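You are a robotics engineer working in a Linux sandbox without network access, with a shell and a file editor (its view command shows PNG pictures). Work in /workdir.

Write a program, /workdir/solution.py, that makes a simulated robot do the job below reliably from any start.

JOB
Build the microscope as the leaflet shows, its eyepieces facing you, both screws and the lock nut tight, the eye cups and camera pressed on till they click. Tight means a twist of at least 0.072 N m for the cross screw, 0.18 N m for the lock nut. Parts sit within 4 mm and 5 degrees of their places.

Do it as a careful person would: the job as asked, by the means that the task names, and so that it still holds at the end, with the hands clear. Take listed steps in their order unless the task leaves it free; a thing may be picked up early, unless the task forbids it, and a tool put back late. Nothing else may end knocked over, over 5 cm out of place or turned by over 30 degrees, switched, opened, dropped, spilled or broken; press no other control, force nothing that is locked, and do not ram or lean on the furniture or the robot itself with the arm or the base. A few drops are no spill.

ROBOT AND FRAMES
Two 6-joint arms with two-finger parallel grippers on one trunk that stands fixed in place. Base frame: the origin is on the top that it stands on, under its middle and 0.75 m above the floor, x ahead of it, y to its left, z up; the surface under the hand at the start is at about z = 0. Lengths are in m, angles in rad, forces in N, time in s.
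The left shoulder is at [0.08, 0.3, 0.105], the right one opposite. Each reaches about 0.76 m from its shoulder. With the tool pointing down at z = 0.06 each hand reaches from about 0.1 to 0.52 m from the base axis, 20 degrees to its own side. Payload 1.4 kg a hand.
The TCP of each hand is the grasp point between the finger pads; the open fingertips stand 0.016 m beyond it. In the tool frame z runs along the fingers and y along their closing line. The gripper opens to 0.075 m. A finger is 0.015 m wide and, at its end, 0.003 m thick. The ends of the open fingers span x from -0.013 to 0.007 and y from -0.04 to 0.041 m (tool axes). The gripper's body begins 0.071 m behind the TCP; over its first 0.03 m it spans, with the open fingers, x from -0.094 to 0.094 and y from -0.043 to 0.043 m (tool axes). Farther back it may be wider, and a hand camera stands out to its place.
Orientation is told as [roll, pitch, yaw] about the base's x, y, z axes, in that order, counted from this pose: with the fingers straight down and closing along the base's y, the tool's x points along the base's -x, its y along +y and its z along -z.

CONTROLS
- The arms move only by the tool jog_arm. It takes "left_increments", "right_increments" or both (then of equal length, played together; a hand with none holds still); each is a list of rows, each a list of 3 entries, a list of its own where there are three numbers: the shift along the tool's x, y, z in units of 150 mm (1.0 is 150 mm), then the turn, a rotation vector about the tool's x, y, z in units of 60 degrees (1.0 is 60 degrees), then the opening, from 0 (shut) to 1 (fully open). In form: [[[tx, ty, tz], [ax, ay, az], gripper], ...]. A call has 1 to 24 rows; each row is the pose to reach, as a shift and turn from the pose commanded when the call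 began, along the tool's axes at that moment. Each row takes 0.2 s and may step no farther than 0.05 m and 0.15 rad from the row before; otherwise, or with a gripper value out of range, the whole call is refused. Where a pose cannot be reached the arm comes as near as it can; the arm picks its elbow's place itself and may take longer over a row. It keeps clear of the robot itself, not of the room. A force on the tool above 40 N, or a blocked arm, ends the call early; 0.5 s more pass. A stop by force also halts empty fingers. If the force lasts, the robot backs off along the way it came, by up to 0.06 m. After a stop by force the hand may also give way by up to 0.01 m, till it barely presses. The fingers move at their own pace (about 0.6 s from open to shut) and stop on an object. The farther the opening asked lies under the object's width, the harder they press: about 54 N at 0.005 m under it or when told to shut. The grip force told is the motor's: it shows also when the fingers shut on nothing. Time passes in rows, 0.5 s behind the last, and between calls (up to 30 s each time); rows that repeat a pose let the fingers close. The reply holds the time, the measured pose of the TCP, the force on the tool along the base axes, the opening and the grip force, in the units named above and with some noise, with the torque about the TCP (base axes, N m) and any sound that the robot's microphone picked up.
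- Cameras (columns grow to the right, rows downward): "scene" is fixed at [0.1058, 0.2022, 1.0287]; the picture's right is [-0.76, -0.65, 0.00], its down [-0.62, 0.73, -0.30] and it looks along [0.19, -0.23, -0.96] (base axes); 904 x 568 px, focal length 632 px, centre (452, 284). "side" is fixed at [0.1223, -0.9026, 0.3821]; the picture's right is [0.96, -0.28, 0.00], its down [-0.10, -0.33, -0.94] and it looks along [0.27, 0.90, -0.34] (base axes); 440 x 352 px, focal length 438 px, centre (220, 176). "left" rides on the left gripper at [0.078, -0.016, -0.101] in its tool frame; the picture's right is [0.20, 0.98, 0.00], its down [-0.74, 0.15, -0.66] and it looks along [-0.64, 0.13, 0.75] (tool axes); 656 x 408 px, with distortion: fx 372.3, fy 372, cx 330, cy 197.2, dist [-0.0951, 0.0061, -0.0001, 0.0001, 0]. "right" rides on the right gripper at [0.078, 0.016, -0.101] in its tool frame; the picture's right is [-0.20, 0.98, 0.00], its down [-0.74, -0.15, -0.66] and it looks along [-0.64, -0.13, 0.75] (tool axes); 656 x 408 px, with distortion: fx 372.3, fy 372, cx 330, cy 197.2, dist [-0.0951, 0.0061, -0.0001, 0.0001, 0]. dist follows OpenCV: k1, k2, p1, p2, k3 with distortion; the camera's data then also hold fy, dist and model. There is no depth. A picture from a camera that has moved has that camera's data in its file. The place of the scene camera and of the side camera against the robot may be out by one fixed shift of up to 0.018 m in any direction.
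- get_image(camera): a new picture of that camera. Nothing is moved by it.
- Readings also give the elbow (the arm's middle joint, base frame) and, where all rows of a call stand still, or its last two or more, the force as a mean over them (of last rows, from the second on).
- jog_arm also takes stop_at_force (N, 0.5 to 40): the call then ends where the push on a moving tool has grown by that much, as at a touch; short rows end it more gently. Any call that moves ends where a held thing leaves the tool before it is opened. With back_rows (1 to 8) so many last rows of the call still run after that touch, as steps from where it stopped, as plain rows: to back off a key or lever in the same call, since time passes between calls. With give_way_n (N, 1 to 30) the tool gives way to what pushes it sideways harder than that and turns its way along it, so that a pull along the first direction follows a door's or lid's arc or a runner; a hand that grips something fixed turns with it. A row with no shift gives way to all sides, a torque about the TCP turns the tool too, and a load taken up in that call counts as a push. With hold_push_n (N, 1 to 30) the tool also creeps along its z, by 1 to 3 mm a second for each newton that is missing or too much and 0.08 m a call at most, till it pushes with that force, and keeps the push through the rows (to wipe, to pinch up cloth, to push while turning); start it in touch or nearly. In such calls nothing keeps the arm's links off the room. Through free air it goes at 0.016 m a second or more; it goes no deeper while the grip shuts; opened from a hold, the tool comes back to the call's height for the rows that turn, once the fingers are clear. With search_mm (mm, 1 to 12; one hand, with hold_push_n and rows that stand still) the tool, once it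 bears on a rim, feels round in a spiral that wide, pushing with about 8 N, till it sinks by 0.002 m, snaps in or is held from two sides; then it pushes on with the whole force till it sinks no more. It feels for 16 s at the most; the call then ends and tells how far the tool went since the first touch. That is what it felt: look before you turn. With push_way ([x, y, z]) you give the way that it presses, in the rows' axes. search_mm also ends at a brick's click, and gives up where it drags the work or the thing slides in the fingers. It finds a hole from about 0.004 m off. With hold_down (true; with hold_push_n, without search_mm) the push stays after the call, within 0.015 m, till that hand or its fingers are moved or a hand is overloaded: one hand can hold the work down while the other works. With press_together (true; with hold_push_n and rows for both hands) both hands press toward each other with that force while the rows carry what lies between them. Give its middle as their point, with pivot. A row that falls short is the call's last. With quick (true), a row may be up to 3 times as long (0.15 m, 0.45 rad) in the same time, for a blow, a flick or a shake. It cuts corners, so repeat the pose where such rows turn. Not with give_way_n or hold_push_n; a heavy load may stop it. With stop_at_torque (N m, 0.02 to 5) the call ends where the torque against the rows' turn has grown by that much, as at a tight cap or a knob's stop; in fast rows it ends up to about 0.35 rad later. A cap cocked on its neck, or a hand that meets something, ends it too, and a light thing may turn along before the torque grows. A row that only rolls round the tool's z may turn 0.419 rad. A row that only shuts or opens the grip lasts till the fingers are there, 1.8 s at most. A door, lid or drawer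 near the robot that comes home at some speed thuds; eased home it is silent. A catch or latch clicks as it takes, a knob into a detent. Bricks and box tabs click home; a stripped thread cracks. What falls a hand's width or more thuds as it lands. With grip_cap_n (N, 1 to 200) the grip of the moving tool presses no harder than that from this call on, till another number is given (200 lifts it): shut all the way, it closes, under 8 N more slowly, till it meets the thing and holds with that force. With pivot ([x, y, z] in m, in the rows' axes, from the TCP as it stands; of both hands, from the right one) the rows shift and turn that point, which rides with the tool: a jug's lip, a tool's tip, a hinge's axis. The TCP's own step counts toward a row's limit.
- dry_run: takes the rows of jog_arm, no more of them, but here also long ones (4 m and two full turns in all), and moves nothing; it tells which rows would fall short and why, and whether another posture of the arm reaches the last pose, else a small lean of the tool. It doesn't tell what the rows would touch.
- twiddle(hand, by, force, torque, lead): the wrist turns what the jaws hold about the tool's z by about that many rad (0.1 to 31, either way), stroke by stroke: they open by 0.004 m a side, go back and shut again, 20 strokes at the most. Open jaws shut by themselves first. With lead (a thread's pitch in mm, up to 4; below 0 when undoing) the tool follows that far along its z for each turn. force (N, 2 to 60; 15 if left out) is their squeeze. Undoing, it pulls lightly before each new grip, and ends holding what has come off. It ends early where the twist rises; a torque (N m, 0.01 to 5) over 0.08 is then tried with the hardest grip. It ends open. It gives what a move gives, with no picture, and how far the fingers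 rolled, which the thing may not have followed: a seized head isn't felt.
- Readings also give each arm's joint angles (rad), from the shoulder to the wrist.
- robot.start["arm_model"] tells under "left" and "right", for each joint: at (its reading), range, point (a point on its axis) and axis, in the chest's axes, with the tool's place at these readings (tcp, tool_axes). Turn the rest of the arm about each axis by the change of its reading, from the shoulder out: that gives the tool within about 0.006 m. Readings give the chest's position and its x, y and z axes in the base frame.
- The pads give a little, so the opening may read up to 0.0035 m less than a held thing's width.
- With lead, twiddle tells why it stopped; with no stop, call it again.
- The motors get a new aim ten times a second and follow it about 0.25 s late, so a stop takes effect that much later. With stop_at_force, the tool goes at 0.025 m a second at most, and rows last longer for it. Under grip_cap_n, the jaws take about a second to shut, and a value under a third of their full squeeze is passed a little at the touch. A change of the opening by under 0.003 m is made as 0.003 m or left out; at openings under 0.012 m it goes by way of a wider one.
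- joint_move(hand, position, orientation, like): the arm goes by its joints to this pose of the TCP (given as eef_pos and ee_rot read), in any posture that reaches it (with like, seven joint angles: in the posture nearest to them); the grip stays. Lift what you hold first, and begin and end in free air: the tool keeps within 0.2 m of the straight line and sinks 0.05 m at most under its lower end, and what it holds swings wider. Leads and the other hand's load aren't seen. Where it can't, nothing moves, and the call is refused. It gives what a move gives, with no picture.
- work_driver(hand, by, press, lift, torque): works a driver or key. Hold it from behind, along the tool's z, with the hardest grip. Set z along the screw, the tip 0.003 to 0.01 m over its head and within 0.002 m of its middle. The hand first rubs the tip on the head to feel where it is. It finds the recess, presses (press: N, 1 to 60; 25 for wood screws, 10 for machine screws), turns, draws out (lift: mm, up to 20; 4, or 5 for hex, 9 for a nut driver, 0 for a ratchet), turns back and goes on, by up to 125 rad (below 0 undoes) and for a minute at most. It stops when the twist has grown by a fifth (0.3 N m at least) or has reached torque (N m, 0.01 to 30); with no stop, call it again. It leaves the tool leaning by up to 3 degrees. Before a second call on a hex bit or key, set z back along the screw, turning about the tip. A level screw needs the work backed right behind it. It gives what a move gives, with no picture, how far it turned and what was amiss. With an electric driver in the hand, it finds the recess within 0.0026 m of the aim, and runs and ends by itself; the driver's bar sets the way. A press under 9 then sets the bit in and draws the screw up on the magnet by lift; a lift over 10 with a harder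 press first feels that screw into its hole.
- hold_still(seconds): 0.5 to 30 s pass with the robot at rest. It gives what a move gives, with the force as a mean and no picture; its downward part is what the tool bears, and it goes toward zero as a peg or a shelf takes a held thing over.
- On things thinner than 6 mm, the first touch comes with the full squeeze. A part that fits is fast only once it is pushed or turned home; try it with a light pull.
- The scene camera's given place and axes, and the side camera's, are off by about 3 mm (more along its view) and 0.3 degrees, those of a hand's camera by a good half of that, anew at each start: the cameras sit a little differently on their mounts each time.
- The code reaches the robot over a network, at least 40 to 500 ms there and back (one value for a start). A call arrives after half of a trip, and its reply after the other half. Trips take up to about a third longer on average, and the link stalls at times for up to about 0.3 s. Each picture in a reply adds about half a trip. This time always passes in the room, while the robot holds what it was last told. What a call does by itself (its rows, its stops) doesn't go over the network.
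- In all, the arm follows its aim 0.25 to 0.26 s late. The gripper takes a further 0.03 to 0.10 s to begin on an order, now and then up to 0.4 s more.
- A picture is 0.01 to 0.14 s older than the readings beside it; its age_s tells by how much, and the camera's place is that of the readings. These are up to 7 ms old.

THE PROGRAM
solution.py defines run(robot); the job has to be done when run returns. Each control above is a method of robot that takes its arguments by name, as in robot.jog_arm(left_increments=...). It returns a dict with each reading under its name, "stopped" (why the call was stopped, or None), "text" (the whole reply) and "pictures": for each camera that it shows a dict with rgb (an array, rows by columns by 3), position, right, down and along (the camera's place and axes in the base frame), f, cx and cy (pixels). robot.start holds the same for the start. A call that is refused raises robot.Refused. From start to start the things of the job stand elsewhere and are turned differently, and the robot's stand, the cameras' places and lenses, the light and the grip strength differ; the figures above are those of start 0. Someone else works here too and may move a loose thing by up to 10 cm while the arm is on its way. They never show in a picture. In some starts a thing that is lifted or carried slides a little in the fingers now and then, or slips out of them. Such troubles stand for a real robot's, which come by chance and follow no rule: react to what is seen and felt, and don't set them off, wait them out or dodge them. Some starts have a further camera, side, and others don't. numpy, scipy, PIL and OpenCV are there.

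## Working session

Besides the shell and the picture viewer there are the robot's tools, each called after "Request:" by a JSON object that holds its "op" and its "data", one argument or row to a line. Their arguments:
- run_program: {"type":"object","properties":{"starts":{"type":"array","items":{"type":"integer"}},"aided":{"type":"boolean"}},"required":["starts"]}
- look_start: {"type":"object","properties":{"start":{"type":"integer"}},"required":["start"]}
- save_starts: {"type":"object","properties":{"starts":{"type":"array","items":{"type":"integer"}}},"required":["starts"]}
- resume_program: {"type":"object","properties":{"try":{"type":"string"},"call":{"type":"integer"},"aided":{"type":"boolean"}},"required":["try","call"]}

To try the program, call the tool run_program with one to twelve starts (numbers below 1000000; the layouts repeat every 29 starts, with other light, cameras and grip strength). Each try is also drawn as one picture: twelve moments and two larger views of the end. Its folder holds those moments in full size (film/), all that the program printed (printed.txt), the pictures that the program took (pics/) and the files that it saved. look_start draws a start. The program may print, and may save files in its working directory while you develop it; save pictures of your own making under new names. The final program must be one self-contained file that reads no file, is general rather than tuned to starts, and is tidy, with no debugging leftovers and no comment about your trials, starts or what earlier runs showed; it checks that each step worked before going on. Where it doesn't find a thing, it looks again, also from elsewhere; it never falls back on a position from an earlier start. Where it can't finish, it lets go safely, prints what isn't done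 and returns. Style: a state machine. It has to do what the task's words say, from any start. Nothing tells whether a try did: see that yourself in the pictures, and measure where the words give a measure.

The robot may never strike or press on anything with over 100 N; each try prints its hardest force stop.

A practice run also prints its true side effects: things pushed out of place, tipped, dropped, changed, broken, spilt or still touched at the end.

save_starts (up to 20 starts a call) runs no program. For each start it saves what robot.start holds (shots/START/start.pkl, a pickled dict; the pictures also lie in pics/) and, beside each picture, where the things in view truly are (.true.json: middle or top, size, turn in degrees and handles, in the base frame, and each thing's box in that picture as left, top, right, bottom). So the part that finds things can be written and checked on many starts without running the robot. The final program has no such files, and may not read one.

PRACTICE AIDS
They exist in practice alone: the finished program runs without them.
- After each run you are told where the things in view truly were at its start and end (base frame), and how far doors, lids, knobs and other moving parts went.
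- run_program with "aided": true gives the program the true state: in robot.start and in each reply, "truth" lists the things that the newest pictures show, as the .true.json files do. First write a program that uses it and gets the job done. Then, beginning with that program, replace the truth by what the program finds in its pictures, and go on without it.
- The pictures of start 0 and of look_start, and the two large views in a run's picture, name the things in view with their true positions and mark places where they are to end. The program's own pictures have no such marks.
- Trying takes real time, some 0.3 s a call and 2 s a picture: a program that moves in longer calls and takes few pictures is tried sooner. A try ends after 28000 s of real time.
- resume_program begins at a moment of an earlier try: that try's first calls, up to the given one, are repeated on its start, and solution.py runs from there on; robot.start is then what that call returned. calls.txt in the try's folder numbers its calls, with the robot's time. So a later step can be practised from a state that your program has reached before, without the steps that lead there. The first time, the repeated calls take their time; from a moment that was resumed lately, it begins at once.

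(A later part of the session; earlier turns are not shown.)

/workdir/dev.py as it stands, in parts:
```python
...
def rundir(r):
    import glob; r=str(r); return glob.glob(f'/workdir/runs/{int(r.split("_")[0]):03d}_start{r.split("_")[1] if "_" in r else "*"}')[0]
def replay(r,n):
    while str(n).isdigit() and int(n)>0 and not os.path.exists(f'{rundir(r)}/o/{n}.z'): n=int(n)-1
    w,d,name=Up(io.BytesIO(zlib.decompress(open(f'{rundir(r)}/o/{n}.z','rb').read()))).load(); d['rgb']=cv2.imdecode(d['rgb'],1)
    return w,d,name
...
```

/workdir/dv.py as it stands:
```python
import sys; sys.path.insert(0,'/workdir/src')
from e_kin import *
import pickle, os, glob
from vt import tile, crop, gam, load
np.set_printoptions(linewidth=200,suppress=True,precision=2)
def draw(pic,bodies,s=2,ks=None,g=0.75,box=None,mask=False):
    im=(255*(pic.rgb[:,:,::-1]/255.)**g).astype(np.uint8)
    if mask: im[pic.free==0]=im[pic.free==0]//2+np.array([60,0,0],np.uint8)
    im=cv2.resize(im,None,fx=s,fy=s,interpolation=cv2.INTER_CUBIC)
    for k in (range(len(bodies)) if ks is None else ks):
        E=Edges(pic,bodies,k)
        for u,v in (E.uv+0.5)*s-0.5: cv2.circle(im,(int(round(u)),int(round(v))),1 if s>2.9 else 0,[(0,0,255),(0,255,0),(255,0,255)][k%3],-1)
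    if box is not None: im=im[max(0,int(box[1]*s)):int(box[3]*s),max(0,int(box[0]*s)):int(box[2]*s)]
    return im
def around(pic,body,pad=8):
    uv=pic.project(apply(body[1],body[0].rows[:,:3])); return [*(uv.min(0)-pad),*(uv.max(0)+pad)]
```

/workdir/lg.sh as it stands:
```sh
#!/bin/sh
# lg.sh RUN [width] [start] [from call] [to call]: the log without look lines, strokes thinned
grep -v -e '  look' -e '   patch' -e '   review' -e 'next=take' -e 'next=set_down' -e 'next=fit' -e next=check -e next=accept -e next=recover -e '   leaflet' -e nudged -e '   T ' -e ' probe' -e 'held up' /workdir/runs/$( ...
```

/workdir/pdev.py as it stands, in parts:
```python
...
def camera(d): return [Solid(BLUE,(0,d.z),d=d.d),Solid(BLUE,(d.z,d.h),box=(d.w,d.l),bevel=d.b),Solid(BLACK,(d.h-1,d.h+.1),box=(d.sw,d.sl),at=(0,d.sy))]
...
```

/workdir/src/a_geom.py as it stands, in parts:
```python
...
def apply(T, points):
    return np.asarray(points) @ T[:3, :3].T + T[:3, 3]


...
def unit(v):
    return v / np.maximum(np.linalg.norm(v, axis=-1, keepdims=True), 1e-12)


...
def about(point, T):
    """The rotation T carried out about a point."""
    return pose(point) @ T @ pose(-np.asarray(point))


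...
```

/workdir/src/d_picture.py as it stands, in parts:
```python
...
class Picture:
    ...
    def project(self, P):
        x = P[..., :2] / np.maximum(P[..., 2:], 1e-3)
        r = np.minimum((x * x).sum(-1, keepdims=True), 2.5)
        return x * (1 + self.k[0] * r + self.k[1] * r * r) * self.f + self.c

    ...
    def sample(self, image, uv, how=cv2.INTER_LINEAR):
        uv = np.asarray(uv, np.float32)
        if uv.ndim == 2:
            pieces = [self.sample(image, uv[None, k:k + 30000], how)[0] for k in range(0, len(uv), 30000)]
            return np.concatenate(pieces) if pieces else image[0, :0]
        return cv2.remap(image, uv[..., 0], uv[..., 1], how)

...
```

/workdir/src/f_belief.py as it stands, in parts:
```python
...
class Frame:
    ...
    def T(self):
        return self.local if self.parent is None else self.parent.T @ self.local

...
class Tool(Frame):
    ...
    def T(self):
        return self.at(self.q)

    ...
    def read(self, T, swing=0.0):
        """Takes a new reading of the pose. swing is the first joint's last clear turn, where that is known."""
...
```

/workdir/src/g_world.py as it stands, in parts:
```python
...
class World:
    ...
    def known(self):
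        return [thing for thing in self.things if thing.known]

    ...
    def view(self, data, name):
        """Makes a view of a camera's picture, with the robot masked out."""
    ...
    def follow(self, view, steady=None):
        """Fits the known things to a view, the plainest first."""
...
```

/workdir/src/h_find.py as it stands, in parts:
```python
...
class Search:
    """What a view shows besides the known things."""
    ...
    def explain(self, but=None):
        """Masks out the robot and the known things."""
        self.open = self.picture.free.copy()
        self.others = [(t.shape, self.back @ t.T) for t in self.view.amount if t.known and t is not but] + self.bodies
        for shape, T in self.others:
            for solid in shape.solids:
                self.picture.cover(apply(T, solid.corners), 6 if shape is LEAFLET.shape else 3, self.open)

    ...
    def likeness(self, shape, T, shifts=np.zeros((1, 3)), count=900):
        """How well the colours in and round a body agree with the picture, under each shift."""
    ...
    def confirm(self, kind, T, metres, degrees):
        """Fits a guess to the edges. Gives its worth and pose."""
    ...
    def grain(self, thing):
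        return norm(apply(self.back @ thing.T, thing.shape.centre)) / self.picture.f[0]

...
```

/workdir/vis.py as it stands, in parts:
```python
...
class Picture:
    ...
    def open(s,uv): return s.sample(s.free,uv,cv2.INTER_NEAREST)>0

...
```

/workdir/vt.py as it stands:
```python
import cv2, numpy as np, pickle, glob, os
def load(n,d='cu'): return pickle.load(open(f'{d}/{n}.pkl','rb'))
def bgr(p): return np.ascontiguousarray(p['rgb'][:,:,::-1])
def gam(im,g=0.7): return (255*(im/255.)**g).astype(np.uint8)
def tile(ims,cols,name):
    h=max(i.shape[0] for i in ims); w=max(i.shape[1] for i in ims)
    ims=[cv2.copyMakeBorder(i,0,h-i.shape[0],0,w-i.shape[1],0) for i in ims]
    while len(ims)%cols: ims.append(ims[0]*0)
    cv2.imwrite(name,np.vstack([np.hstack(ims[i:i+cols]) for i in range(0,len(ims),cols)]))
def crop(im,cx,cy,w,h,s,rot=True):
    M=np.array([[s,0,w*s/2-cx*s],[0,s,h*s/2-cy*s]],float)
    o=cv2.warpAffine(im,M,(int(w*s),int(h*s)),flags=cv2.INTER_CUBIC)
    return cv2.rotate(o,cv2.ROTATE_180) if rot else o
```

```bash
cd /workdir; ./lg.sh 55 170 1 380 520 | head -60; sed -n 60,216p src/d_picture.py
```

```text
381   stroke 0.424 0.0076 52.8 [-6.7 -1.8 0.2] [-0.07 -0.15 0.01] [-1.2 -0.8 -0.1|-0.0 -0.4 -0.0] [-0.88 0.108 -1.54] [3.2 4 0.8] 7
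402    ! stopped in row 8 (right hand): the torque grew by the amount asked
404    ! stopped in row 4 (right hand): the torque grew by the amount asked
410 == right screw next=plan t=800 cpu=77
410 swing 24 40
410 errand right screw screw False l c0.8 l95 w9 h32 z20 l c0.8 l95 w9 h-90 z20 [0.355 -0.075]
424 grip screw 0.0174 [0.8 -2.6 -3.0|0.6 1.0 -0.1]
425    ! stopped in row 1 (left hand): the force on the tool passed its limit at 40 N (the readings are from after the stop)
426 TROUBLE the screw is not in its place
448 == right screw next=plan t=890 cpu=89
448 swing 24 40
448 errand right screw screw False r c2.6 l0 w19 h-3 z11 r c2.7 l0 w19 h0 z11 [0.49 -0.27]
461 grip screw 0 [0.3 -2.0 1.0|0.6 -0.3 0.2]
463 TROUBLE the screw is not in its place
507 == right screw next=plan t=1031 cpu=108
507 swing 24 40
507 errand right screw zoom barrel False r c0.3 l39 w58 h-30 z82 r c0.4 l39 w58 h-45 z82 [0.43 -0.75]
518 grip zoom barrel 0.0571 [-0.8 0.2 0.6|-0.1 0.2 -0.2]
        return centre[2] > 0 and bool((np.abs(centre[:2]) < reach).all())

    def gradients(self, scale):
        if scale not in self.slopes:
            image = cv2.GaussianBlur(self.planes, (0, 0), 0.6 * scale)
            gain = self.free[..., None] * (1 + scale / 3) / 8 / (image[..., :3].mean(-1, keepdims=True) + 40)
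            self.slopes[scale] = [cv2.Sobel(image, -1, *d) * gain.astype(np.float32) for d in ((1, 0), (0, 1))]
        return self.slopes[scale]


class Edges:
    """The samples of one body's edges that a picture should show."""

    def __init__(self, picture, bodies, k):
        shape, T = bodies[k]
        P, tangent, owner, weight = shape.outline(inv(T)[:3, 3])
        seen = apply(T, P)
        uv = picture.project(seen)
        along = (picture.project(seen + 1e-4 * tangent @ T[:3, :3].T) - uv) / 1e-4
        weight = weight * np.minimum(np.linalg.norm(along, axis=1) * shape.step / 3, 1.0)
        j = np.flatnonzero((weight > 0) & (seen[:, 2] > 0.02) & picture.shows(uv))
        normal = unit(along[j])[:, ::-1] * [1, -1]
        depth, what = cast(bodies, picture.rays(np.vstack([uv[j] - normal, uv[j] + normal])))
        depth, what, z = np.minimum(depth, 9).reshape(2, -1), what.reshape(2, -1, 4), seen[j, 2]
        slack = 3 * MM + 5 * z / picture.f[0]
        own = (what[..., 0] == k) & (what[..., 1] == owner[j]) & (np.abs(depth - z) < slack)
        alike = (what[0][:, [0, 2, 3]] == what[1][:, [0, 2, 3]]).all(1) & (np.abs(depth[0] - depth[1]) < slack)
        keep = own.any(0) & (depth.min(0) > z - slack) & ~alike
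        self.index = j[keep]
        self.P, self.uv, self.normal = P[self.index], uv[self.index], normal[keep]
        colour = what[:, keep, 3]
        look = ALBEDO[colour] * np.where(what[:, keep, 2:3] > 0, WALL_SHADE, 1.0)
        self.signed = (np.linalg.norm(look[1] - look[0], axis=1) > 45) & (colour != STEEL).all(0)
        self.step = unit(look[1] - look[0])
        self.tint = ((colour[0] == WOOD) & (colour[1] == STEEL)) * 1.0 - ((colour[1] == WOOD) & (colour[0] == STEEL))
        self.coarse = np.clip(shape.blur * picture.f[0] / z[keep], 1.0, 3.0)
        self.plain = np.where(colour[0] != colour[1], 1.0, np.where(self.signed, 0.5, 0.25))
        self.weight = weight[self.index] * np.where(self.signed | (colour[0] != colour[1]), 1.0, 0.4)

    def follow(self, picture, T):
        self.uv = picture.project(apply(T, self.P))

    def strength(self, slope, rows=slice(None)):
        """How well the slopes (samples, places, planes) across the samples suit the edges expected.

        Steel on wood is told by its tint, which shadows leave alone."""
        size, tint = np.sqrt((slope[..., :3] ** 2).sum(-1)), self.tint[rows, None]
        agree = (slope[..., :3] * self.step[rows, None]).sum(-1) / (size + 1e-6)
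        size = size * np.where(self.signed[rows, None], np.clip(0.6 + 0.8 * agree, 0.15, 1.0), 1.0)
        return np.maximum(size, 1.5 * tint * slope[..., 3])

    def match(self, picture, reach):
        """Offsets in pixels, along the normals, to the likeliest edges, and the trust in each."""
        half = int(4 * reach.max() + 4)
        u = np.arange(-half, half + 1) * 0.5
        line = self.uv[:, None] + u[None, :, None] * self.normal[:, None]
        aside = self.normal[:, None, ::-1] * [1, -1]
        profile = sum(picture.sample(picture.planes, line + k * aside) for k in (-1, 0, 1)) / 3
        slope = self.strength(profile[:, 2:] - profile[:, :-2])
        peak = (slope[:, 1:-1] >= slope[:, :-2]) & (slope[:, 1:-1] > slope[:, 2:]) & picture.shows(line[:, 2:-2])
        contrast = slope[:, 1:-1] / (profile[:, 2:-2, :3].mean(-1) + 40)
        k = np.argmax(peak * contrast / (contrast + 0.12) * np.exp(-0.5 * (u[2:-2] / reach[:, None]) ** 2), 1)
        i = np.arange(len(k))
        a, b, c = slope[i, k], slope[i, k + 1], slope[i, k + 2]
        offset = u[k + 2] + 0.5 * np.clip((a - c) / (2 * (a - 2 * b + c) - 1e-9), -1, 1)
        return offset, peak[i, k] * contrast[i, k] ** 2 / (contrast[i, k] ** 2 + 0.06 ** 2)

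    def scores(self, picture, shifts, scale, most=160):
        """How well the samples lie on edges under each of these shifts in the picture."""
        total = np.cumsum(self.weight)
        rows = np.unique(np.searchsorted(total, (np.arange(most) + 0.5) / most * total[-1]))
        at, n = self.uv[rows, None] + shifts, self.normal[rows, None]
        gx, gy = (picture.sample(g, at) for g in picture.gradients(scale))
        across = self.strength(gx * n[..., :1] + gy * n[..., 1:], rows)
        across = np.maximum(across - np.linalg.norm((gx * n[..., 1:] - gy * n[..., :1])[..., :3], axis=-1), 0)
        return (across / (across + 0.08)).mean(0)

    def jacobian(self, picture, T):
        """How the samples move along their normals as the body shifts and turns in its own axes."""
        seen = apply(T, self.P)
        g = np.stack([((picture.project(seen + d) - self.uv) * self.normal).sum(1) for d in np.eye(3) * 1e-5], 1)
        g = g @ T[:3, :3] / 1e-5
        return np.hstack([g, np.cross(self.P, g)])


class Fit:
    """A body's pose in a camera, fitted to a picture's edges under a prior covariance."""

    def __init__(self, picture, bodies, prior):
        self.picture, self.bodies, self.prior = picture, bodies, prior
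        self.shape, self.guess = bodies[0]
        self.quality, self.misfit, self.x = 0.0, 0.0, np.zeros(6)
        self.edges = Edges(picture, bodies, 0)
        self.amount = self.edges.weight.sum()

    def solve(self):
        results = [self.refine(x, reach) for x, reach in self.candidates()]
        self.quality, self.misfit, self.x, self.H, self.b = max(results, key=lambda r: r[0] - 0.004 * r[1])
        self.T = self.guess @ nudge(self.x)
        return self

    def candidates(self):
        """Searches the prior for starting points: by shifts in the picture and by its widest other mode."""
        edges, picture, prior = self.edges, self.picture, self.prior
        J = edges.jacobian(picture, self.guess)
        bend = (J.T * edges.weight) @ J / self.amount
        if np.trace(bend @ prior) < 1.0:
            return [(self.x, 2.0)]
        middle = edges.P.mean(0)
        moved = np.array([apply(self.guess @ nudge(d), middle) for d in np.eye(7, 6) * 1e-5])
        A = (picture.project(moved[:6]) - picture.project(moved[6])).T / 1e-5
        S = A @ prior @ A.T + 0.25 * np.eye(2)
        K = prior @ A.T @ np.linalg.inv(S)
        root = np.linalg.cholesky(prior - K @ A @ prior + 1e-12 * np.eye(6))
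        size, modes = np.linalg.eigh(root.T @ bend @ root)
        width = np.minimum(3.5 * np.sqrt(np.diag(S)), 70)
        scale = 1 if width.max() < 14 else 2 if width.max() < 36 else 3
        shifts = np.stack(np.meshgrid(*(np.arange(-(w // scale), w // scale + 1) * scale for w in width)), -1)
        shifts = shifts.reshape(-1, 2)
        cost = (shifts @ np.linalg.inv(S) * shifts).sum(1)
        shifts, cost = shifts[cost < 14], cost[cost < 14]
        count = min(int(3 * math.sqrt(size[-1]) / (1.2 * scale)), 5)
        found = []
        for amount in np.arange(-count, count + 1) * 3 / (count + 0.5):
            x = root @ modes[:, -1] * amount
            edges.follow(picture, self.guess @ nudge(x))
            score = edges.scores(picture, shifts, scale) - 0.003 * (cost + amount ** 2)
            found.append((score.max(), x + K @ shifts[score.argmax()]))
        found.sort(key=lambda f: -f[0])
        return [(x, 1.5 + scale + min(math.sqrt(size[-2]), 3)) for _, x in found[:2]]

    def refine(self, x, reach):
        picture, firmness = self.picture, np.linalg.inv(self.prior + 1e-12 * np.eye(6))
        for i, r in enumerate(np.geomspace(reach, 1.1, 3 if reach <= 2 else 5)):
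            T = self.guess @ nudge(x)
            edges = self.edges if reach <= 2 else Edges(picture, [(self.shape, T)] + self.bodies[1:], 0) if i % 3 == 0 else edges
            if edges.weight.sum() < 0.3 * self.amount:
                return 0.0, 0.0, x, np.zeros((6, 6)), np.zeros(6)
            edges.follow(picture, T)
            r = r * edges.coarse
            offset, trust = edges.match(picture, r)
            J, step = edges.jacobian(picture, T), np.zeros(6)
            for _ in range(3):
                weight = trust * edges.weight * 2.5 / r ** 2 / (1 + (2 * (offset - J @ step) / r) ** 2) ** 2
                H, b = (J.T * weight) @ J, (J.T * weight) @ (offset + J @ x)
                step = np.linalg.solve(H + firmness, b) - x
            x = x + step
        hits, counts = trust * (np.abs(offset - J @ step) < r), edges.weight * edges.plain
        return hits @ counts / counts.sum(), x @ firmness @ x, x, H, b

    def information(self):
        """The fit as a measurement, no finer than the models and the lens are."""
        centre = self.shape.centre
        error = 0.1 * MM + 0.12 * norm(apply(self.T, centre)) / self.picture.f[0]
        A = adjoint(pose(centre))
        damping = np.linalg.inv(np.eye(6) + self.H @ A @ spread(error, error / self.shape.radius / DEG) @ A.T)
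        return damping @ self.H, damping @ self.b
```

```bash
cd /workdir; awk '$1>=410 && $1<=464' runs/055_start1/log.txt | grep -E "look|review|patch|nudged" | cut -c1-200 | head -30; python3 ov.py 55_1 414 420 452 457 -s 2.5 -k screw -c 0,0,130,130
```

```text
414   look screw:43/0.52
417   look screw:48/0.49
428   look 
428    patch [325 140] 19.41 0.6775 screw 1.15
428    patch [252 168] 19.32 0.6751 screw 0.00
428    patch [397 117] 18.89 0.6816 screw 0.00
428    patch [296 44] 7.106 0.6382 screw 0.00
428    patch [235 190] 6.936 0.6801 screw 0.00
428    patch [39 131] 2.414 0.6232 screw 0.00
428    patch [230 203] 2.466 0.684 screw 0.00
428    patch [43 262] 2.013 0.6711 screw 0.00
430   look base:209/0.84 lamp:275/0.92 arm:227/0.89 head:133/0.66 barre:128/0.92 colum:104/0.74 block:67/0.81 camer:61/0.75 space:60/0.71 space:58/0.92 cup:56/0.79 eyepi:43/0.83 tube:40/0.85 disc:35/0
432   look 
432    patch [354 132] 19.34 0.6827 screw 1.16
432    patch [278 131] 18.81 0.6688 screw 1.21
432    patch [428 131] 18.69 0.6957 screw 0.98
432    patch [496 135] 18.08 0.7106 screw 1.25
432    patch [255 128] 9.886 0.6635 screw 1.04
432    patch [13 187] 4.293 0.6399 screw 0.00
432    patch [13 174] 3.705 0.6354 screw 0.00
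432    patch [10 155] 1.661 0.6279 screw 0.00
432    patch [8 168] 1.548 0.6321 screw 0.00
436   nudged long spacer 0.4163 0.6624 [-2.3 0.5 -0.2|-0.0 0.0 8.6]
436   look space:133/0.66
436    patch [401 57] 19.06 0.6408 screw 0.00
436    patch [459 112] 19.09 0.6507 screw 1.13
436    patch [473 143] 6.917 0.6595 screw 0.00
436    patch [331 138] 3.861 0.6824 screw 0.00
436    patch [623 300] 3.463 0.6925 screw 0.00
436    patch [422 92] 1.838 0.6497 screw 0.00
414 screw:43/0.52
420 screw:48/0.49
452 lamp:509/0.71 base:32/0.81 screw:31/0.53 clip:13/0.62
457 lamp:68/0.89 screw:43/0.29
```

View /workdir/v/a.png

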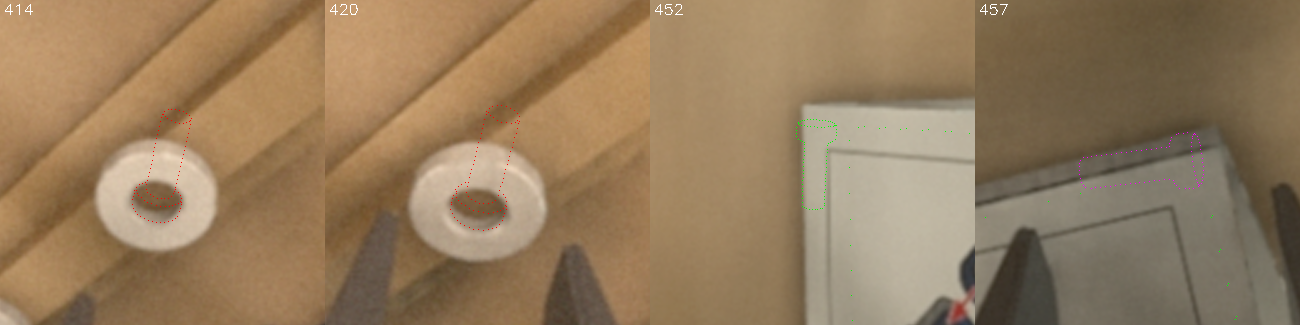

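```bash
cd /workdir; cat t6.py | head -60; ls shots/1; python3 - <<'E'
import json,glob
for s in (1,3):
    seen={}
    for f in glob.glob(f'shots/{s}/pics/*.true.json')+glob.glob(f'shots/{s}/*.true.json'):
        d=json.load(open(f)); d=d if isinstance(d,list) else d.get('things',d)
        for t in d: seen[(t['name'],tuple(t.get('centre',t.get('top',[]))))]=1
    print(s,[k for k in seen if 'screw' in k[0] or 'base' in k[0]])
E
grep -n "screw 1\.[3-9]" runs/055_start1/log.txt | head; grep -n "review screw" runs/055_start1/log.txt | head -20
```

```text
# offline feasibility of the fittings in every layout
from dv import *
from i_plan import *
import json,time
KN={'microscope base':BASE,'stage disc':DISC,'stage clip':CLIP,'upright column':COLUMN,'long spacer':LONG,'ring lamp':LAMP,'short spacer':SHORT,'focus arm':FOCUS,'zoom barrel':BARREL,'binocular head':HEAD,'eyepiece':EYEPIECE,'camera tube':TUBE,'cross screw':SCREW,'lock nut':NUT,'eye cup':CUP,'camera':CAMERA}
def truth_pose(t,kind):
    sh=kind.shape; R=rz(t['yaw']*DEG)
    if kind is SCREW: return shift(*t['centre'][:2],0)@R@rz(math.pi)@mm(-9,0,0)@SCREW.rests[0]
    return shift(*t['centre'][:2],0)@R@shift(-sh.centre[0],-sh.centre[1],0)
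def things_of(x): return x if isinstance(x,list) else x['things']
LEAF=Shape([Solid(WHITE,(0,320),box=(30,440),frame=mm(15,0,0)@ry(30*DEG))],30)
def world(s):
    st=pickle.load(open(f'shots/{s}/start.pkl','rb')); w=World(st)
    for t in things_of(json.load(open(f'shots/{s}/pics/000_scene.true.json'))):
        k=KN.get(t['name'])
        if k: next(x for x in w.things if x.kind is k and not x.known).put(truth_pose(t,k),1e-3,1)
    b=w.base.T; w.things[-1].put(shift(max(.525,b[0,3]+.125),b[1,3]-.02,0),5e-3,1)
    return w
def desc(s): 
    T=s.T@s.grip.T; return f"{s.hand[0]} c{s.cost:.1f} l{s.grip.lean} w{s.grip.width*1e3:.0f} h{math.degrees(math.atan2(T[1,2],T[0,2])):.0f}{'^' if T[2,0]>0.05 else ''} z{s.grip.T[2,3]*1e3:.0f}"+(f" b{s.blind*1e3:.1f}" if hasattr(s,'blind') else '')
if __name__=='__main__':
  for s in map(int,sys.argv[1:]):
    w=world(s); b=w.base.T
    if abs(yaw_of(b)/DEG+90)>30: w.base.put(shift(*b[:3,3])@rz(-90*DEG),1e-3,1)
    print('start',s,w.base.T[:2,3],yaw_of(w.base.T)/DEG)
    for t in w.things[1:]: t.known=False
    built={'base':w.base}
    for step,t in zip(STEPS,w.things[1:]):
        t0=time.time(); P=Planner(w,t); seat=built[step.carrier].T@step.seat
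        F=P.fittings('right',seat,step,P.grips); FL=P.fittings('left',seat,step,P.grips)
        print(f'  {step.name:15s} {len(P.grips):3d} {len(F):3d} {time.time()-t0:.1f}s',' | '.join(desc(f) for f in F[:3]),' L:',*[desc(f) for f in FL[:1]])
        t.put(seat,1e-3,1); t.attach(built[step.carrier]); built[step.name]=t
pics
start.pkl
1 [('microscope base', (0.361, -0.376, 0.015)), ('cross screw', (0.517, -0.628, 0.004)), ('cross screw', (0.31, -0.627, 0.004))]
3 [('microscope base', (0.388, -0.411, 0.015)), ('cross screw', (0.309, -0.671, 0.004)), ('cross screw', (0.377, -0.581, 0.004))]
41:0    patch [281 237] 10.68 0.9228 screw 1.59 stage clip 0.00
313:263    patch [337 150] 12.14 0.6763 screw 1.72
478:448    patch [414 344] 11.41 0.7508 screw 1.32
603:507    patch [564 121] 10.42 0.6343 screw 1.56
```

```bash
cd /workdir; for f in runs/0[3-5]*/log.txt; do awk -v f=$f '/  look/{a=b;b=c;c=""; for(i=3;i<=NF;i++) if($i~/^screw/) c=c" "$i} /grip screw/{print f,$1,$4,"|",a,"|",b,"|",c}' $f; done | cut -c6-150 | tail -40; grep -h "review screw" runs/055*/log.txt | tr '\n' ';'
```

```text
041_start1/log.txt 370 0.0076 |  screw:25/0.34 |  screw:25/0.57 |  screw:26/0.61
042_start1/log.txt 447 0.0076 |  screw:24/0.50 |  screw:26/0.35 |  screw:26/0.31
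055_start1/log.txt 185 0.0076 |  screw:31/0.57 |  screw:26/0.74 |  screw:24/0.74
055_start1/log.txt 213 0.0076 |  screw:31/0.66 |  screw:26/0.84 |  screw:25/0.96
055_start1/log.txt 237 0.0076 |  screw:30/0.79 |  screw:34/0.81 |  screw:36/0.83
055_start1/log.txt 259 0 |  screw:32/0.76 |  screw:39/0.80 |  screw:41/0.84
055_start1/log.txt 273 0.0076 |  |  screw:38/0.69 |  screw:42/0.84
055_start1/log.txt 424 0.0174 |  screw:9/0.77 |  screw:43/0.52 |  screw:48/0.49
055_start1/log.txt 461 0 |  screw:31/0.53 |  screw:38/0.31 |  screw:43/0.29
055_start1/log.txt 540 0.0182 |  screw:28/0.76 |  screw:36/0.63 |  screw:43/0.62
055_start1/log.txt 560 0.0076 |  screw:32/0.79 |  screw:25/0.89 |  screw:25/0.90
055_start1/log.txt 582 0.0076 |  screw:25/0.80 |  screw:34/0.78 |  screw:37/0.79
055_start1/log.txt 602 0.0076 |  screw:33/0.69 |  screw:37/0.70 |  screw:42/0.66
055_start1/log.txt 622 0.0078 |  screw:31/0.48 |  screw:37/0.52 |  screw:42/0.45
055_start2/log.txt 182 0.0078 |  |  screw:36/0.83 |  screw:39/0.87
055_start2/log.txt 200 0.0078 |  screw:36/0.73 screw:11/0.69 |  screw:38/0.64 |  screw:42/0.63
055_start23/log.txt 39 0.0078 |  |  screw:42/0.78 |  screw:46/0.68
055_start3/log.txt 170 0.0023 |  |  screw:42/0.64 screw:41/0.81 |  screw:47/0.63 screw:30/0.75
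055_start3/log.txt 184 0.0078 |  screw:37/0.74 screw:31/0.68 |  screw:34/0.88 screw:25/0.36 |  screw:38/0.80 screw:26/0.26
055_start3/log.txt 210 0.0074 |  screw:25/0.89 |  screw:32/0.81 |  screw:35/0.81
055_start3/log.txt 231 0.0078 |  screw:36/0.78 |  screw:36/0.76 |  screw:41/0.75
055_start3/log.txt 254 0.0051 |  screw:7/0.75 |  screw:34/0.63 |  screw:38/0.58
055_start3/log.txt 280 0.025 |  screw:36/0.81 |  screw:36/0.76 |  screw:38/0.56
055_start3/log.txt 320 0.0179 |  screw:22/0.70 |  screw:36/0.82 |  screw:41/0.77
055_start3/log.txt 336 0.0078 |  screw:36/0.80 |  screw:36/0.86 |  screw:41/0.81
055_start4/log.txt 174 0.0078 |  |  screw:34/0.78 |  screw:37/0.83
055_start4/log.txt 192 0.0077 |  screw:34/0.81 |  screw:37/0.90 |  screw:42/0.86
055_start4/log.txt 905 0.0078 |  |  screw:43/0.69 |  screw:48/0.74
055_start4/log.txt 924 0.0077 |  screw:41/0.73 |  screw:30/0.81 |  screw:31/0.71
055_start4/log.txt 945 0.0077 |  screw:37/0.79 |  screw:28/0.90 |  screw:30/0.92
055_start4/log.txt 965 0.0077 |  screw:28/0.73 |  screw:36/0.62 |  screw:38/0.68
055_start4/log.txt 987 0.0077 |  screw:38/0.66 |  screw:26/0.76 |  screw:26/0.78
055_start4/log.txt 1006 0.0077 |  screw:26/0.85 |  screw:35/0.80 |  screw:38/0.80
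055_start4/log.txt 1021 0.0077 |  screw:35/0.85 |  screw:37/0.75 |  screw:42/0.74
34    review screw 1.485 1.577;
```

```bash
cd /workdir; cat t16.py r16.sh t17.py | head -70; cat dv.py | head -40
```

```text
# detection in the saved scene pictures
from dev import *
import g_world,h_find
V='-v' in sys.argv
if not V: g_world.note=h_find.note=lambda *a:0
from vt import tile
ims=[]
for s in [int(a) for a in sys.argv[1:] if a.isdigit()]:
    st=pickle.load(open(f'shots/{s}/start.pkl','rb')); w=World(st); t0=time.time(); v=w.view(st['pictures']['scene'],'scene'); S=Search(w,v); S.run(); t0=time.time()-t0
    tr=things_of(json.load(open(f'shots/{s}/pics/000_scene.true.json'))); off=np.zeros(2); out=[]; used=set()
    mid=lambda t:apply(t.T,t.shape.centre)[:2]
    if w.base.known: off=np.array(tr[0]['centre'][:2])-mid(w.base)
    for t in tr:
        k=KN.get(t['name'])
        if not k: continue
        m=[x for x in w.known() if x.kind is k and norm(mid(x)+off-t['centre'][:2])<.02]
        if m:
            used.add(m[0]); e=wrap(yaw_of(m[0].T)-t['yaw']*DEG,2*math.pi/(k.folds or 1))/DEG
            if k.folds and abs(e)>5: out.append(f'YAW:{k.name}{e:.0f}')
        elif 'box' in t:
            b=t['box']; out.append(f"miss:{k.name.split()[-1]}({v.picture.free[max(b[1],0):b[3]+1,max(b[0],0):b[2]+1].mean():.1f})")
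    print(s,f'{t0:.1f}s',*out,'| extra:',*[x.kind.name.split()[-1] for x in w.known() if x not in used])
    back=inv(v.camera.T); im=dv.draw(v.picture,[(t.shape,back@t.T) for t in w.known()],1.5); m=cv2.resize(((S.open>0)&~S.wood).astype(np.uint8),im.shape[1::-1])>0; im[m]=im[m]//2+np.array([0,110,110],np.uint8); ims.append(im)
if V: tile(ims,1,'v/a.png')
export OMP_NUM_THREADS=1; (python3 t16.py $(seq 0 14) > /tmp/a.txt &  python3 t16.py $(seq 15 28) > /tmp/b.txt; wait); cat /tmp/a.txt /tmp/b.txt | sed 's/leaflet/L/g; s/ miss:[a-z]*(0\.[0-7])//g; s/ miss:screw([01].[0-9])//g'
# why a true thing is not found: t17.py kindname starts...
from dev import *
import g_world,h_find
g_world.note=h_find.note=lambda *a:0
from vt import tile
ims=[]
for s in map(int,sys.argv[2:]):
    st=pickle.load(open(f'shots/{s}/start.pkl','rb')); w=World(st); v=w.view(st['pictures']['scene'],'scene'); S=Search(w,v)
    for t in things_of(json.load(open(f'shots/{s}/pics/000_scene.true.json'))):
        if sys.argv[1] in t['name'] and 'box' in t:
            k=KN[t['name']]; T=truth_pose(t,k); sc,T=S.guess(k,apply(T,k.shape.centre),.02,k.rests[:1],[yaw_of(T)/DEG]); wo,T=S.confirm(k,T,3*MM,5)
            P,L=S.pattern(k.shape,T,900); uv=np.round(v.picture.project(apply(S.back,P))).astype(int).clip(0,[903,567]); vo=S.maps[L,uv[:,1],uv[:,0]]
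            print(s,'%.2f %.2f'%(sc,wo),{int(l):(int((L==l).sum()),round(float(vo[L==l].mean()),1)) for l in set(L)})
            b=t['box']; cx,cy=(b[0]+b[2])/2,(b[1]+b[3])/2
            im=dv.draw(v.picture,[(k.shape,S.back@T)],2); ims.append(im[int(max(0,2*cy-90)):int(2*cy+90),int(max(0,2*cx-90)):int(2*cx+90)])
tile(ims,7,'v/a.png')
import sys; sys.path.insert(0,'/workdir/src')
from e_kin import *
import pickle, os, glob
from vt import tile, crop, gam, load
np.set_printoptions(linewidth=200,suppress=True,precision=2)
def draw(pic,bodies,s=2,ks=None,g=0.75,box=None,mask=False):
    im=(255*(pic.rgb[:,:,::-1]/255.)**g).astype(np.uint8)
    if mask: im[pic.free==0]=im[pic.free==0]//2+np.array([60,0,0],np.uint8)
    im=cv2.resize(im,None,fx=s,fy=s,interpolation=cv2.INTER_CUBIC)
    for k in (range(len(bodies)) if ks is None else ks):
        E=Edges(pic,bodies,k)
        for u,v in (E.uv+0.5)*s-0.5: cv2.circle(im,(int(round(u)),int(round(v))),1 if s>2.9 else 0,[(0,0,255),(0,255,0),(255,0,255)][k%3],-1)
    if box is not None: im=im[max(0,int(box[1]*s)):int(box[3]*s),max(0,int(box[0]*s)):int(box[2]*s)]
    return im
def around(pic,body,pad=8):
    uv=pic.project(apply(body[1],body[0].rows[:,:3])); return [*(uv.min(0)-pad),*(uv.max(0)+pad)]
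```

```bash
cd /workdir; cat > t36.py <<'E'
# worth of believed screws in logged looks
from dev import *
import g_world,h_find,glob,re
g_world.note=h_find.note=lambda *a:0
for r in sys.argv[1:]:
    L=open(rundir(r)+'/log.txt').read().split('\n'); 
    for l in L:
        if '  look' in l and 'screw' in l:
            n=l.split()[0]
            if n=='0': continue
            w,d,name=replay(r,n)
            ts=[t for t in w.known() if t.kind is SCREW and t.parent is None]
            if not ts: continue
            v=w.follow(w.view(d,name)); S=Search(w,v)
            if S.maps is None: continue
            for t in ts:
                if t in v.quality:
                    S.explain(t); uv=S.picture.project(apply(S.back@t.T,t.kind.skin)); op=(S.picture.sample(S.open,uv,cv2.INTER_NEAREST)>0).mean()
                    lk=S.likeness(t.shape,t.T)[0]; b=S.confirm(t.kind,about(apply(t.T,t.shape.centre),rz(math.pi))@t.T,2*MM,6)[0]
                    print(r,n,name[0],t.T[:2,3].round(2),'g%.2f a%.0f o%.1f q%.2f l%.2f w%.2f rev%.2f'%(S.grain(t)*1e3,v.amount[t],op,v.quality[t],lk,v.quality[t]+lk,b),'el%.1f'%unit(v.camera.T[:3,3]-t.T[:3,3])[2])
E
(python3 t36.py 55_1 > /tmp/a.txt & python3 t36.py 55_3 55_2 > /tmp/b.txt; wait); awk '{print}' /tmp/a.txt /tmp/b.txt | cut -c4- | awk 'NR%1==0' | head -120
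```

```text
1 5 s [ 0.33 -0.63] g1.75 a10 o1.0 q0.86 l0.97 w1.83 rev1.75 el0.7
1 15 l [ 0.33 -0.63] g1.50 a12 o0.7 q0.81 l0.85 w1.66 rev1.36 el0.5
1 21 r [ 0.33 -0.63] g1.02 a20 o1.0 q0.67 l0.83 w1.51 rev1.39 el0.8
1 25 r [ 0.33 -0.62] g0.91 a21 o1.0 q0.68 l0.84 w1.51 rev1.37 el0.9
1 30 r [ 0.32 -0.63] g1.35 a9 o0.5 q0.69 l0.61 w1.31 rev1.14 el0.3
1 32 r [ 0.32 -0.63] g1.33 a11 o0.6 q0.61 l0.73 w1.35 rev1.30 el0.3
1 56 r [ 0.32 -0.63] g0.93 a17 o0.6 q0.67 l0.65 w1.32 rev0.85 el0.5
1 68 r [ 0.32 -0.63] g0.89 a7 o0.2 q0.66 l0.36 w1.02 rev0.00 el0.5
1 70 r [ 0.32 -0.63] g0.86 a9 o0.4 q0.61 l0.42 w1.04 rev0.90 el0.4
1 78 r [0.29 0.1 ] g1.40 a12 o0.7 q0.36 l0.31 w0.67 rev0.93 el0.3
1 94 r [0.29 0.1 ] g1.41 a17 o1.0 q0.38 l0.21 w0.59 rev0.77 el0.3
1 175 r [0.29 0.1 ] g1.71 a14 o1.0 q0.48 l0.28 w0.76 rev0.00 el0.2
1 177 r [ 0.32 -0.63] g0.56 a31 o1.0 q0.57 l0.89 w1.45 rev1.37 el1.0
1 180 r [ 0.32 -0.63] g0.48 a26 o1.0 q0.74 l0.65 w1.39 rev1.15 el0.3
1 182 r [ 0.32 -0.63] g0.42 a24 o1.0 q0.74 l0.59 w1.33 rev1.28 el0.2
1 201 r [ 0.29 -0.71] g0.49 a29 o1.0 q0.86 l0.98 w1.84 rev1.08 el0.6
1 203 r [ 0.29 -0.71] g0.56 a31 o1.0 q0.66 l0.88 w1.54 rev1.34 el1.0
1 206 r [ 0.29 -0.71] g0.47 a26 o1.0 q0.84 l0.93 w1.77 rev1.02 el0.3
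1 209 r [ 0.29 -0.71] g0.42 a25 o1.0 q0.96 l0.85 w1.81 rev0.98 el0.2
1 229 r [ 0.29 -0.71] g0.50 a30 o1.0 q0.79 l0.91 w1.70 rev1.12 el0.5
1 231 r [ 0.29 -0.71] g0.47 a34 o1.0 q0.81 l0.95 w1.76 rev1.25 el0.7
1 234 r [ 0.29 -0.71] g0.41 a36 o1.0 q0.83 l0.97 w1.80 rev1.18 el0.7
1 247 r [ 0.28 -0.71] g0.49 a32 o1.0 q0.76 l0.93 w1.69 rev1.36 el0.8
1 250 r [ 0.28 -0.71] g0.46 a39 o1.0 q0.80 l0.89 w1.69 rev1.53 el1.0
1 253 r [ 0.28 -0.71] g0.42 a41 o1.0 q0.84 l0.87 w1.71 rev1.40 el1.0
1 265 r [ 0.28 -0.72] g0.46 a38 o1.0 q0.69 l0.90 w1.59 rev1.42 el1.0
1 268 r [ 0.28 -0.72] g0.42 a42 o1.0 q0.84 l0.93 w1.77 rev1.49 el1.0
1 414 l [0.29 0.1 ] g0.45 a43 o1.0 q0.52 l0.13 w0.65 rev0.00 el0.8
1 417 l [0.29 0.1 ] g0.39 a48 o1.0 q0.49 l0.12 w0.60 rev0.00 el0.8
1 450 r [ 0.53 -0.21] g0.46 a38 o0.5 q0.30 l0.46 w0.76 rev0.00 el0.6
1 452 r [ 0.53 -0.21] g0.56 a31 o1.0 q0.53 l0.60 w1.13 rev1.05 el1.0
1 454 r [ 0.53 -0.21] g0.46 a38 o0.5 q0.31 l0.52 w0.83 rev0.00 el0.6
1 457 r [ 0.53 -0.21] g0.40 a43 o0.4 q0.29 l0.36 w0.65 rev0.00 el0.5
1 509 r [ 0.53 -0.63] g0.74 a24 o1.0 q0.56 l0.91 w1.47 rev1.45 el0.9
1 512 r [ 0.53 -0.63] g0.81 a22 o1.0 q0.54 l0.92 w1.45 rev1.37 el0.4
1 514 r [ 0.53 -0.63] g0.75 a24 o0.9 q0.72 l0.91 w1.63 rev1.19 el0.4
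1 530 r [ 0.53 -0.63] g0.56 a28 o1.0 q0.76 l0.95 w1.71 rev1.50 el1.0
1 532 r [ 0.53 -0.63] g0.46 a36 o1.0 q0.63 l0.94 w1.57 rev1.35 el0.4
1 534 r [ 0.53 -0.63] g0.40 a43 o1.0 q0.62 l0.92 w1.54 rev1.21 el0.3
1 550 r [ 0.45 -0.49] g0.48 a34 o1.0 q0.64 l0.86 w1.51 rev1.41 el0.9
1 552 r [ 0.45 -0.49] g0.55 a32 o1.0 q0.79 l0.93 w1.73 rev1.31 el1.0
1 555 r [ 0.45 -0.49] g0.48 a25 o1.0 q0.89 l0.87 w1.77 rev1.04 el0.3
1 557 r [ 0.45 -0.49] g0.42 a25 o1.0 q0.90 l0.87 w1.78 rev1.08 el0.2
1 572 r [ 0.45 -0.49] g0.47 a25 o1.0 q0.80 l0.97 w1.77 rev0.00 el0.3
1 574 r [ 0.45 -0.49] g0.47 a34 o1.0 q0.78 l0.93 w1.71 rev1.21 el0.7
1 576 r [ 0.45 -0.49] g0.41 a37 o1.0 q0.79 l0.95 w1.75 rev1.15 el0.7
1 592 r [ 0.19 -0.43] g0.47 a33 o1.0 q0.69 l0.91 w1.60 rev1.14 el0.7
1 595 r [ 0.19 -0.43] g0.47 a37 o1.0 q0.70 l0.81 w1.51 rev1.19 el1.0
1 598 r [ 0.19 -0.43] g0.41 a42 o1.0 q0.66 l0.89 w1.54 rev1.14 el1.0
1 614 r [ 0.2  -0.43] g0.54 a31 o1.0 q0.48 l0.62 w1.10 rev1.07 el0.9
1 616 r [ 0.2  -0.43] g0.47 a37 o1.0 q0.52 l0.59 w1.10 rev1.19 el1.0
1 618 r [ 0.2  -0.43] g0.41 a42 o1.0 q0.45 l0.60 w1.04 rev1.45 el1.0
3 5 s [ 0.38 -0.57] g1.97 a9 o1.0 q0.80 l0.80 w1.60 rev1.46 el1.0
3 14 l [ 0.37 -0.58] g1.62 a12 o1.0 q0.75 l0.75 w1.50 rev1.37 el0.6
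3 20 r [ 0.37 -0.58] g0.86 a20 o1.0 q0.59 l0.82 w1.41 rev1.45 el0.9
3 24 r [ 0.32 -0.68] g0.89 a10 o0.4 q0.60 l0.42 w1.02 rev1.13 el0.9
3 26 r [ 0.32 -0.68] g0.91 a9 o0.4 q0.69 l0.40 w1.09 rev0.83 el0.8
3 26 r [ 0.37 -0.58] g0.82 a22 o1.0 q0.76 l0.72 w1.48 rev1.41 el0.9
3 28 r [ 0.37 -0.58] g0.80 a8 o0.3 q0.55 l0.37 w0.91 rev0.00 el0.8
3 30 s [ 0.32 -0.68] g2.00 a10 o1.0 q0.86 l0.97 w1.83 rev1.75 el1.0
3 30 s [ 0.37 -0.58] g1.97 a9 o1.0 q0.91 l0.81 w1.72 rev1.51 el1.0
3 34 r [ 0.32 -0.68] g0.70 a27 o1.0 q0.63 l0.85 w1.48 rev1.58 el1.0
3 45 r [ 0.37 -0.58] g0.73 a30 o1.0 q0.84 l0.82 w1.66 rev1.26 el0.6
3 47 r [ 0.37 -0.58] g0.71 a31 o1.0 q0.79 l0.81 w1.59 rev1.24 el0.6
3 50 r [ 0.37 -0.58] g0.70 a32 o1.0 q0.74 l0.80 w1.54 rev1.24 el0.5
3 52 r [ 0.37 -0.58] g0.70 a32 o1.0 q0.88 l0.83 w1.71 rev1.26 el0.5
3 56 r [ 0.37 -0.58] g0.76 a28 o1.0 q0.81 l0.85 w1.65 rev1.39 el0.6
3 58 r [ 0.37 -0.58] g0.79 a26 o1.0 q0.85 l0.81 w1.66 rev1.28 el0.5
3 88 r [ 0.37 -0.58] g1.35 a15 o0.9 q0.82 l0.74 w1.57 rev1.40 el0.3
3 98 r [ 0.3  -0.67] g0.92 a8 o0.2 q0.81 l0.15 w0.97 rev0.00 el0.4
3 98 r [ 0.37 -0.58] g0.71 a7 o0.2 q0.84 l0.24 w1.09 rev0.77 el0.6
3 100 r [ 0.3  -0.67] g0.91 a6 o0.1 q0.82 l0.15 w0.97 rev0.00 el0.4
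3 112 r [ 0.3  -0.67] g0.95 a8 o0.3 q0.67 l0.26 w0.93 rev1.26 el0.5
3 164 r [ 0.3  -0.67] g0.46 a42 o1.0 q0.64 l0.72 w1.36 rev1.71 el0.8
3 164 r [ 0.37 -0.58] g0.55 a41 o1.0 q0.81 l0.70 w1.51 rev1.25 el0.7
3 166 r [ 0.3  -0.67] g0.40 a47 o1.0 q0.63 l0.70 w1.33 rev1.61 el0.8
3 166 r [ 0.37 -0.58] g0.50 a30 o0.6 q0.75 l0.72 w1.47 rev1.16 el0.7
3 174 r [ 0.37 -0.58] g0.77 a23 o1.0 q0.61 l0.89 w1.51 rev1.40 el0.9
3 176 r [ 0.32 -0.68] g0.46 a37 o1.0 q0.74 l0.71 w1.45 rev1.41 el1.0
3 176 r [ 0.37 -0.58] g0.62 a31 o1.0 q0.68 l0.76 w1.44 rev1.12 el0.7
3 179 r [ 0.32 -0.68] g0.49 a25 o1.0 q0.36 l-0.14 w0.22 rev0.00 el0.3
3 179 r [ 0.37 -0.58] g0.58 a34 o1.0 q0.88 l0.67 w1.55 rev1.18 el0.3
3 181 r [ 0.32 -0.68] g0.43 a26 o1.0 q0.26 l-0.16 w0.10 rev0.00 el0.3
3 181 r [ 0.37 -0.58] g0.53 a38 o1.0 q0.80 l0.53 w1.33 rev1.09 el0.2
3 198 r [ 0.32 -0.71] g0.48 a25 o1.0 q0.89 l0.95 w1.83 rev1.00 el0.3
3 200 r [ 0.32 -0.71] g0.48 a32 o1.0 q0.81 l0.79 w1.61 rev1.16 el0.7
3 203 r [ 0.32 -0.71] g0.42 a35 o1.0 q0.81 l0.77 w1.57 rev1.18 el0.6
3 218 r [ 0.25 -0.53] g0.52 a31 o1.0 q0.85 l0.89 w1.75 rev1.24 el0.7
3 221 r [ 0.24 -0.53] g0.48 a36 o1.0 q0.78 l0.82 w1.60 rev1.34 el1.0
3 223 r [ 0.24 -0.53] g0.49 a36 o1.0 q0.76 l0.80 w1.56 rev1.30 el1.0
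3 225 r [ 0.24 -0.53] g0.43 a41 o1.0 q0.75 l0.79 w1.54 rev1.42 el1.0
3 241 s [ 0.37 -0.58] g1.97 a9 o1.0 q0.92 l0.81 w1.74 rev1.50 el1.0
3 245 r [ 0.37 -0.58] g0.79 a7 o0.2 q0.75 l0.19 w0.94 rev0.98 el0.9
3 247 r [ 0.24 -0.75] g0.48 a34 o1.0 q0.63 l0.18 w0.81 rev0.90 el0.9
3 249 r [ 0.24 -0.75] g0.42 a38 o1.0 q0.58 l0.39 w0.98 rev1.26 el0.8
3 266 r [ 0.28 -0.71] g0.48 a34 o1.0 q0.76 l0.57 w1.34 rev1.21 el0.7
3 269 r [ 0.26 -0.71] g0.48 a36 o1.0 q0.81 l0.53 w1.34 rev1.18 el1.0
3 271 r [ 0.26 -0.71] g0.48 a36 o1.0 q0.76 l0.51 w1.27 rev1.22 el1.0
3 273 r [ 0.27 -0.71] g0.44 a38 o1.0 q0.72 l0.52 w1.24 rev1.20 el1.0
3 284 r [ 0.37 -0.58] g0.86 a13 o0.4 q0.82 l0.49 w1.31 rev1.07 el0.8
3 287 s [ 0.37 -0.58] g1.97 a9 o1.0 q0.91 l0.83 w1.73 rev1.54 el1.0
3 306 r [ 0.37 -0.58] g0.84 a25 o1.0 q0.78 l0.77 w1.54 rev1.31 el0.8
3 308 r [ 0.37 -0.58] g0.77 a23 o1.0 q0.69 l0.92 w1.61 rev1.40 el0.9
3 312 r [ 0.37 -0.58] g0.75 a22 o1.0 q0.70 l0.83 w1.53 rev1.38 el0.9
3 315 r [ 0.37 -0.58] g0.48 a36 o1.0 q0.82 l0.85 w1.67 rev1.49 el0.9
3 317 r [ 0.37 -0.58] g0.42 a41 o1.0 q0.77 l0.86 w1.63 rev1.46 el0.8
3 329 r [ 0.2  -0.35] g0.48 a36 o1.0 q0.80 l0.93 w1.73 rev1.54 el1.0
3 332 r [ 0.2  -0.35] g0.48 a36 o1.0 q0.86 l0.84 w1.70 rev1.50 el1.0
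3 334 r [ 0.2  -0.35] g0.42 a41 o1.0 q0.81 l0.83 w1.64 rev1.51 el1.0
3 530 r [ 0.57 -0.58] g0.93 a22 o0.4 q0.22 l0.24 w0.46 rev0.00 el0.8
3 532 r [ 0.57 -0.58] g1.44 a7 o0.0 q0.93 l0.00 w0.93 rev0.00 el0.6
3 566 r [ 0.57 -0.58] g0.73 a13 o0.5 q0.59 l0.52 w1.11 rev1.13 el0.9
3 649 r [ 0.57 -0.58] g1.05 a18 o0.2 q0.21 l0.22 w0.43 rev0.00 el0.7
3 662 r [ 0.57 -0.57] g0.95 a19 o0.0 q0.57 l0.01 w0.58 rev0.60 el0.9
3 674 r [ 0.57 -0.57] g0.91 a19 o0.0 q0.53 l0.05 w0.58 rev0.64 el0.8
3 693 r [ 0.57 -0.57] g1.09 a17 o0.0 q0.30 l0.00 w0.30 rev0.00 el0.7
3 720 r [ 0.57 -0.57] g0.93 a18 o0.0 q0.54 l0.04 w0.58 rev0.56 el0.8
3 835 r [ 0.57 -0.57] g1.05 a10 o0.0 q0.58 l0.00 w0.58 rev0.80 el0.7
3 856 r [ 0.57 -0.57] g1.18 a11 o0.0 q0.50 l0.02 w0.52 rev0.67 el0.6
3 858 r [ 0.57 -0.57] g0.94 a13 o0.0 q0.57 l0.01 w0.58 rev0.56 el0.9
```

```bash
cd /workdir; for r in 042 043 044; do echo $r; grep -n -A75 "errand lock nut lock nut True" runs/${r}_start1/log.txt | grep -E "stroke|torque|TROUBLE" | tail -9 | cut -c1-190; done; ls runs/044_start1 | head -20; ls runs/042_start1/*.txt
```

```text
042
043
41-944    ! stopped in row 8 (right hand): the torque grew by the amount asked; the commanded pose is now the measured one
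42-945   stroke 0.5819 0.0305 26 [0.2 0.9 0.7] [0.03 0.14 -0.11] [-4.9 -6.5 3.4|-51.6 -1.3 -51.4] [-2.99 -4.86 6.36] [-3 6 -2.3] 6
45-955    ! stopped in row 4 (right hand): the torque grew by the amount asked; the commanded pose is now the measured one
46-956   stroke 0.5819 0.0308 25.9 [-3.9 3.1 0] [-0.01 -0.06 -0.13] [-7.8 -6.5 6.9|-79.5 -0.0 -79.3] [0.348 -0.157 -1.26] [-4.7 4.2 -3.6] 0
47-957    ! stopped in row 3 (right hand): the torque grew by the amount asked; the commanded pose is now the measured one
48-958   stroke 0 0.0308 25.4 [-3.5 4.7 -0.1] [-0.02 -0.08 -0.25] [-8.5 -5.9 5.8|-79.8 -1.0 -79.2] [0.648 0.244 -1.74] [-3.9 4.4 -4.3] 0
49-960   stroke 0 0.0305 30.1 [-4.4 -4.4 0.4] [0.08 0.06 0.54] [-5.0 0.2 0.9|-0.9 -0.7 -1.2] [0.186 0.458 -2.08] [-5 4 -3.3] 15
50-962   stroke 0 0.0305 26.2 [-4.2 -4.4 -0.2] [0.03 0.01 0.47] [-5.5 0.4 1.0|-0.9 -0.7 -0.9] [0.0539 -0.226 -0.781] [-4.1 3.9 -4.8] 15
75-994 TROUBLE there is no way to get at the binocular head
044
calls.txt
ck
film
film.png
log.txt
o
pics
printed.txt
solution.py
runs/042_start1/calls.txt
runs/042_start1/log.txt
runs/042_start1/printed.txt
```

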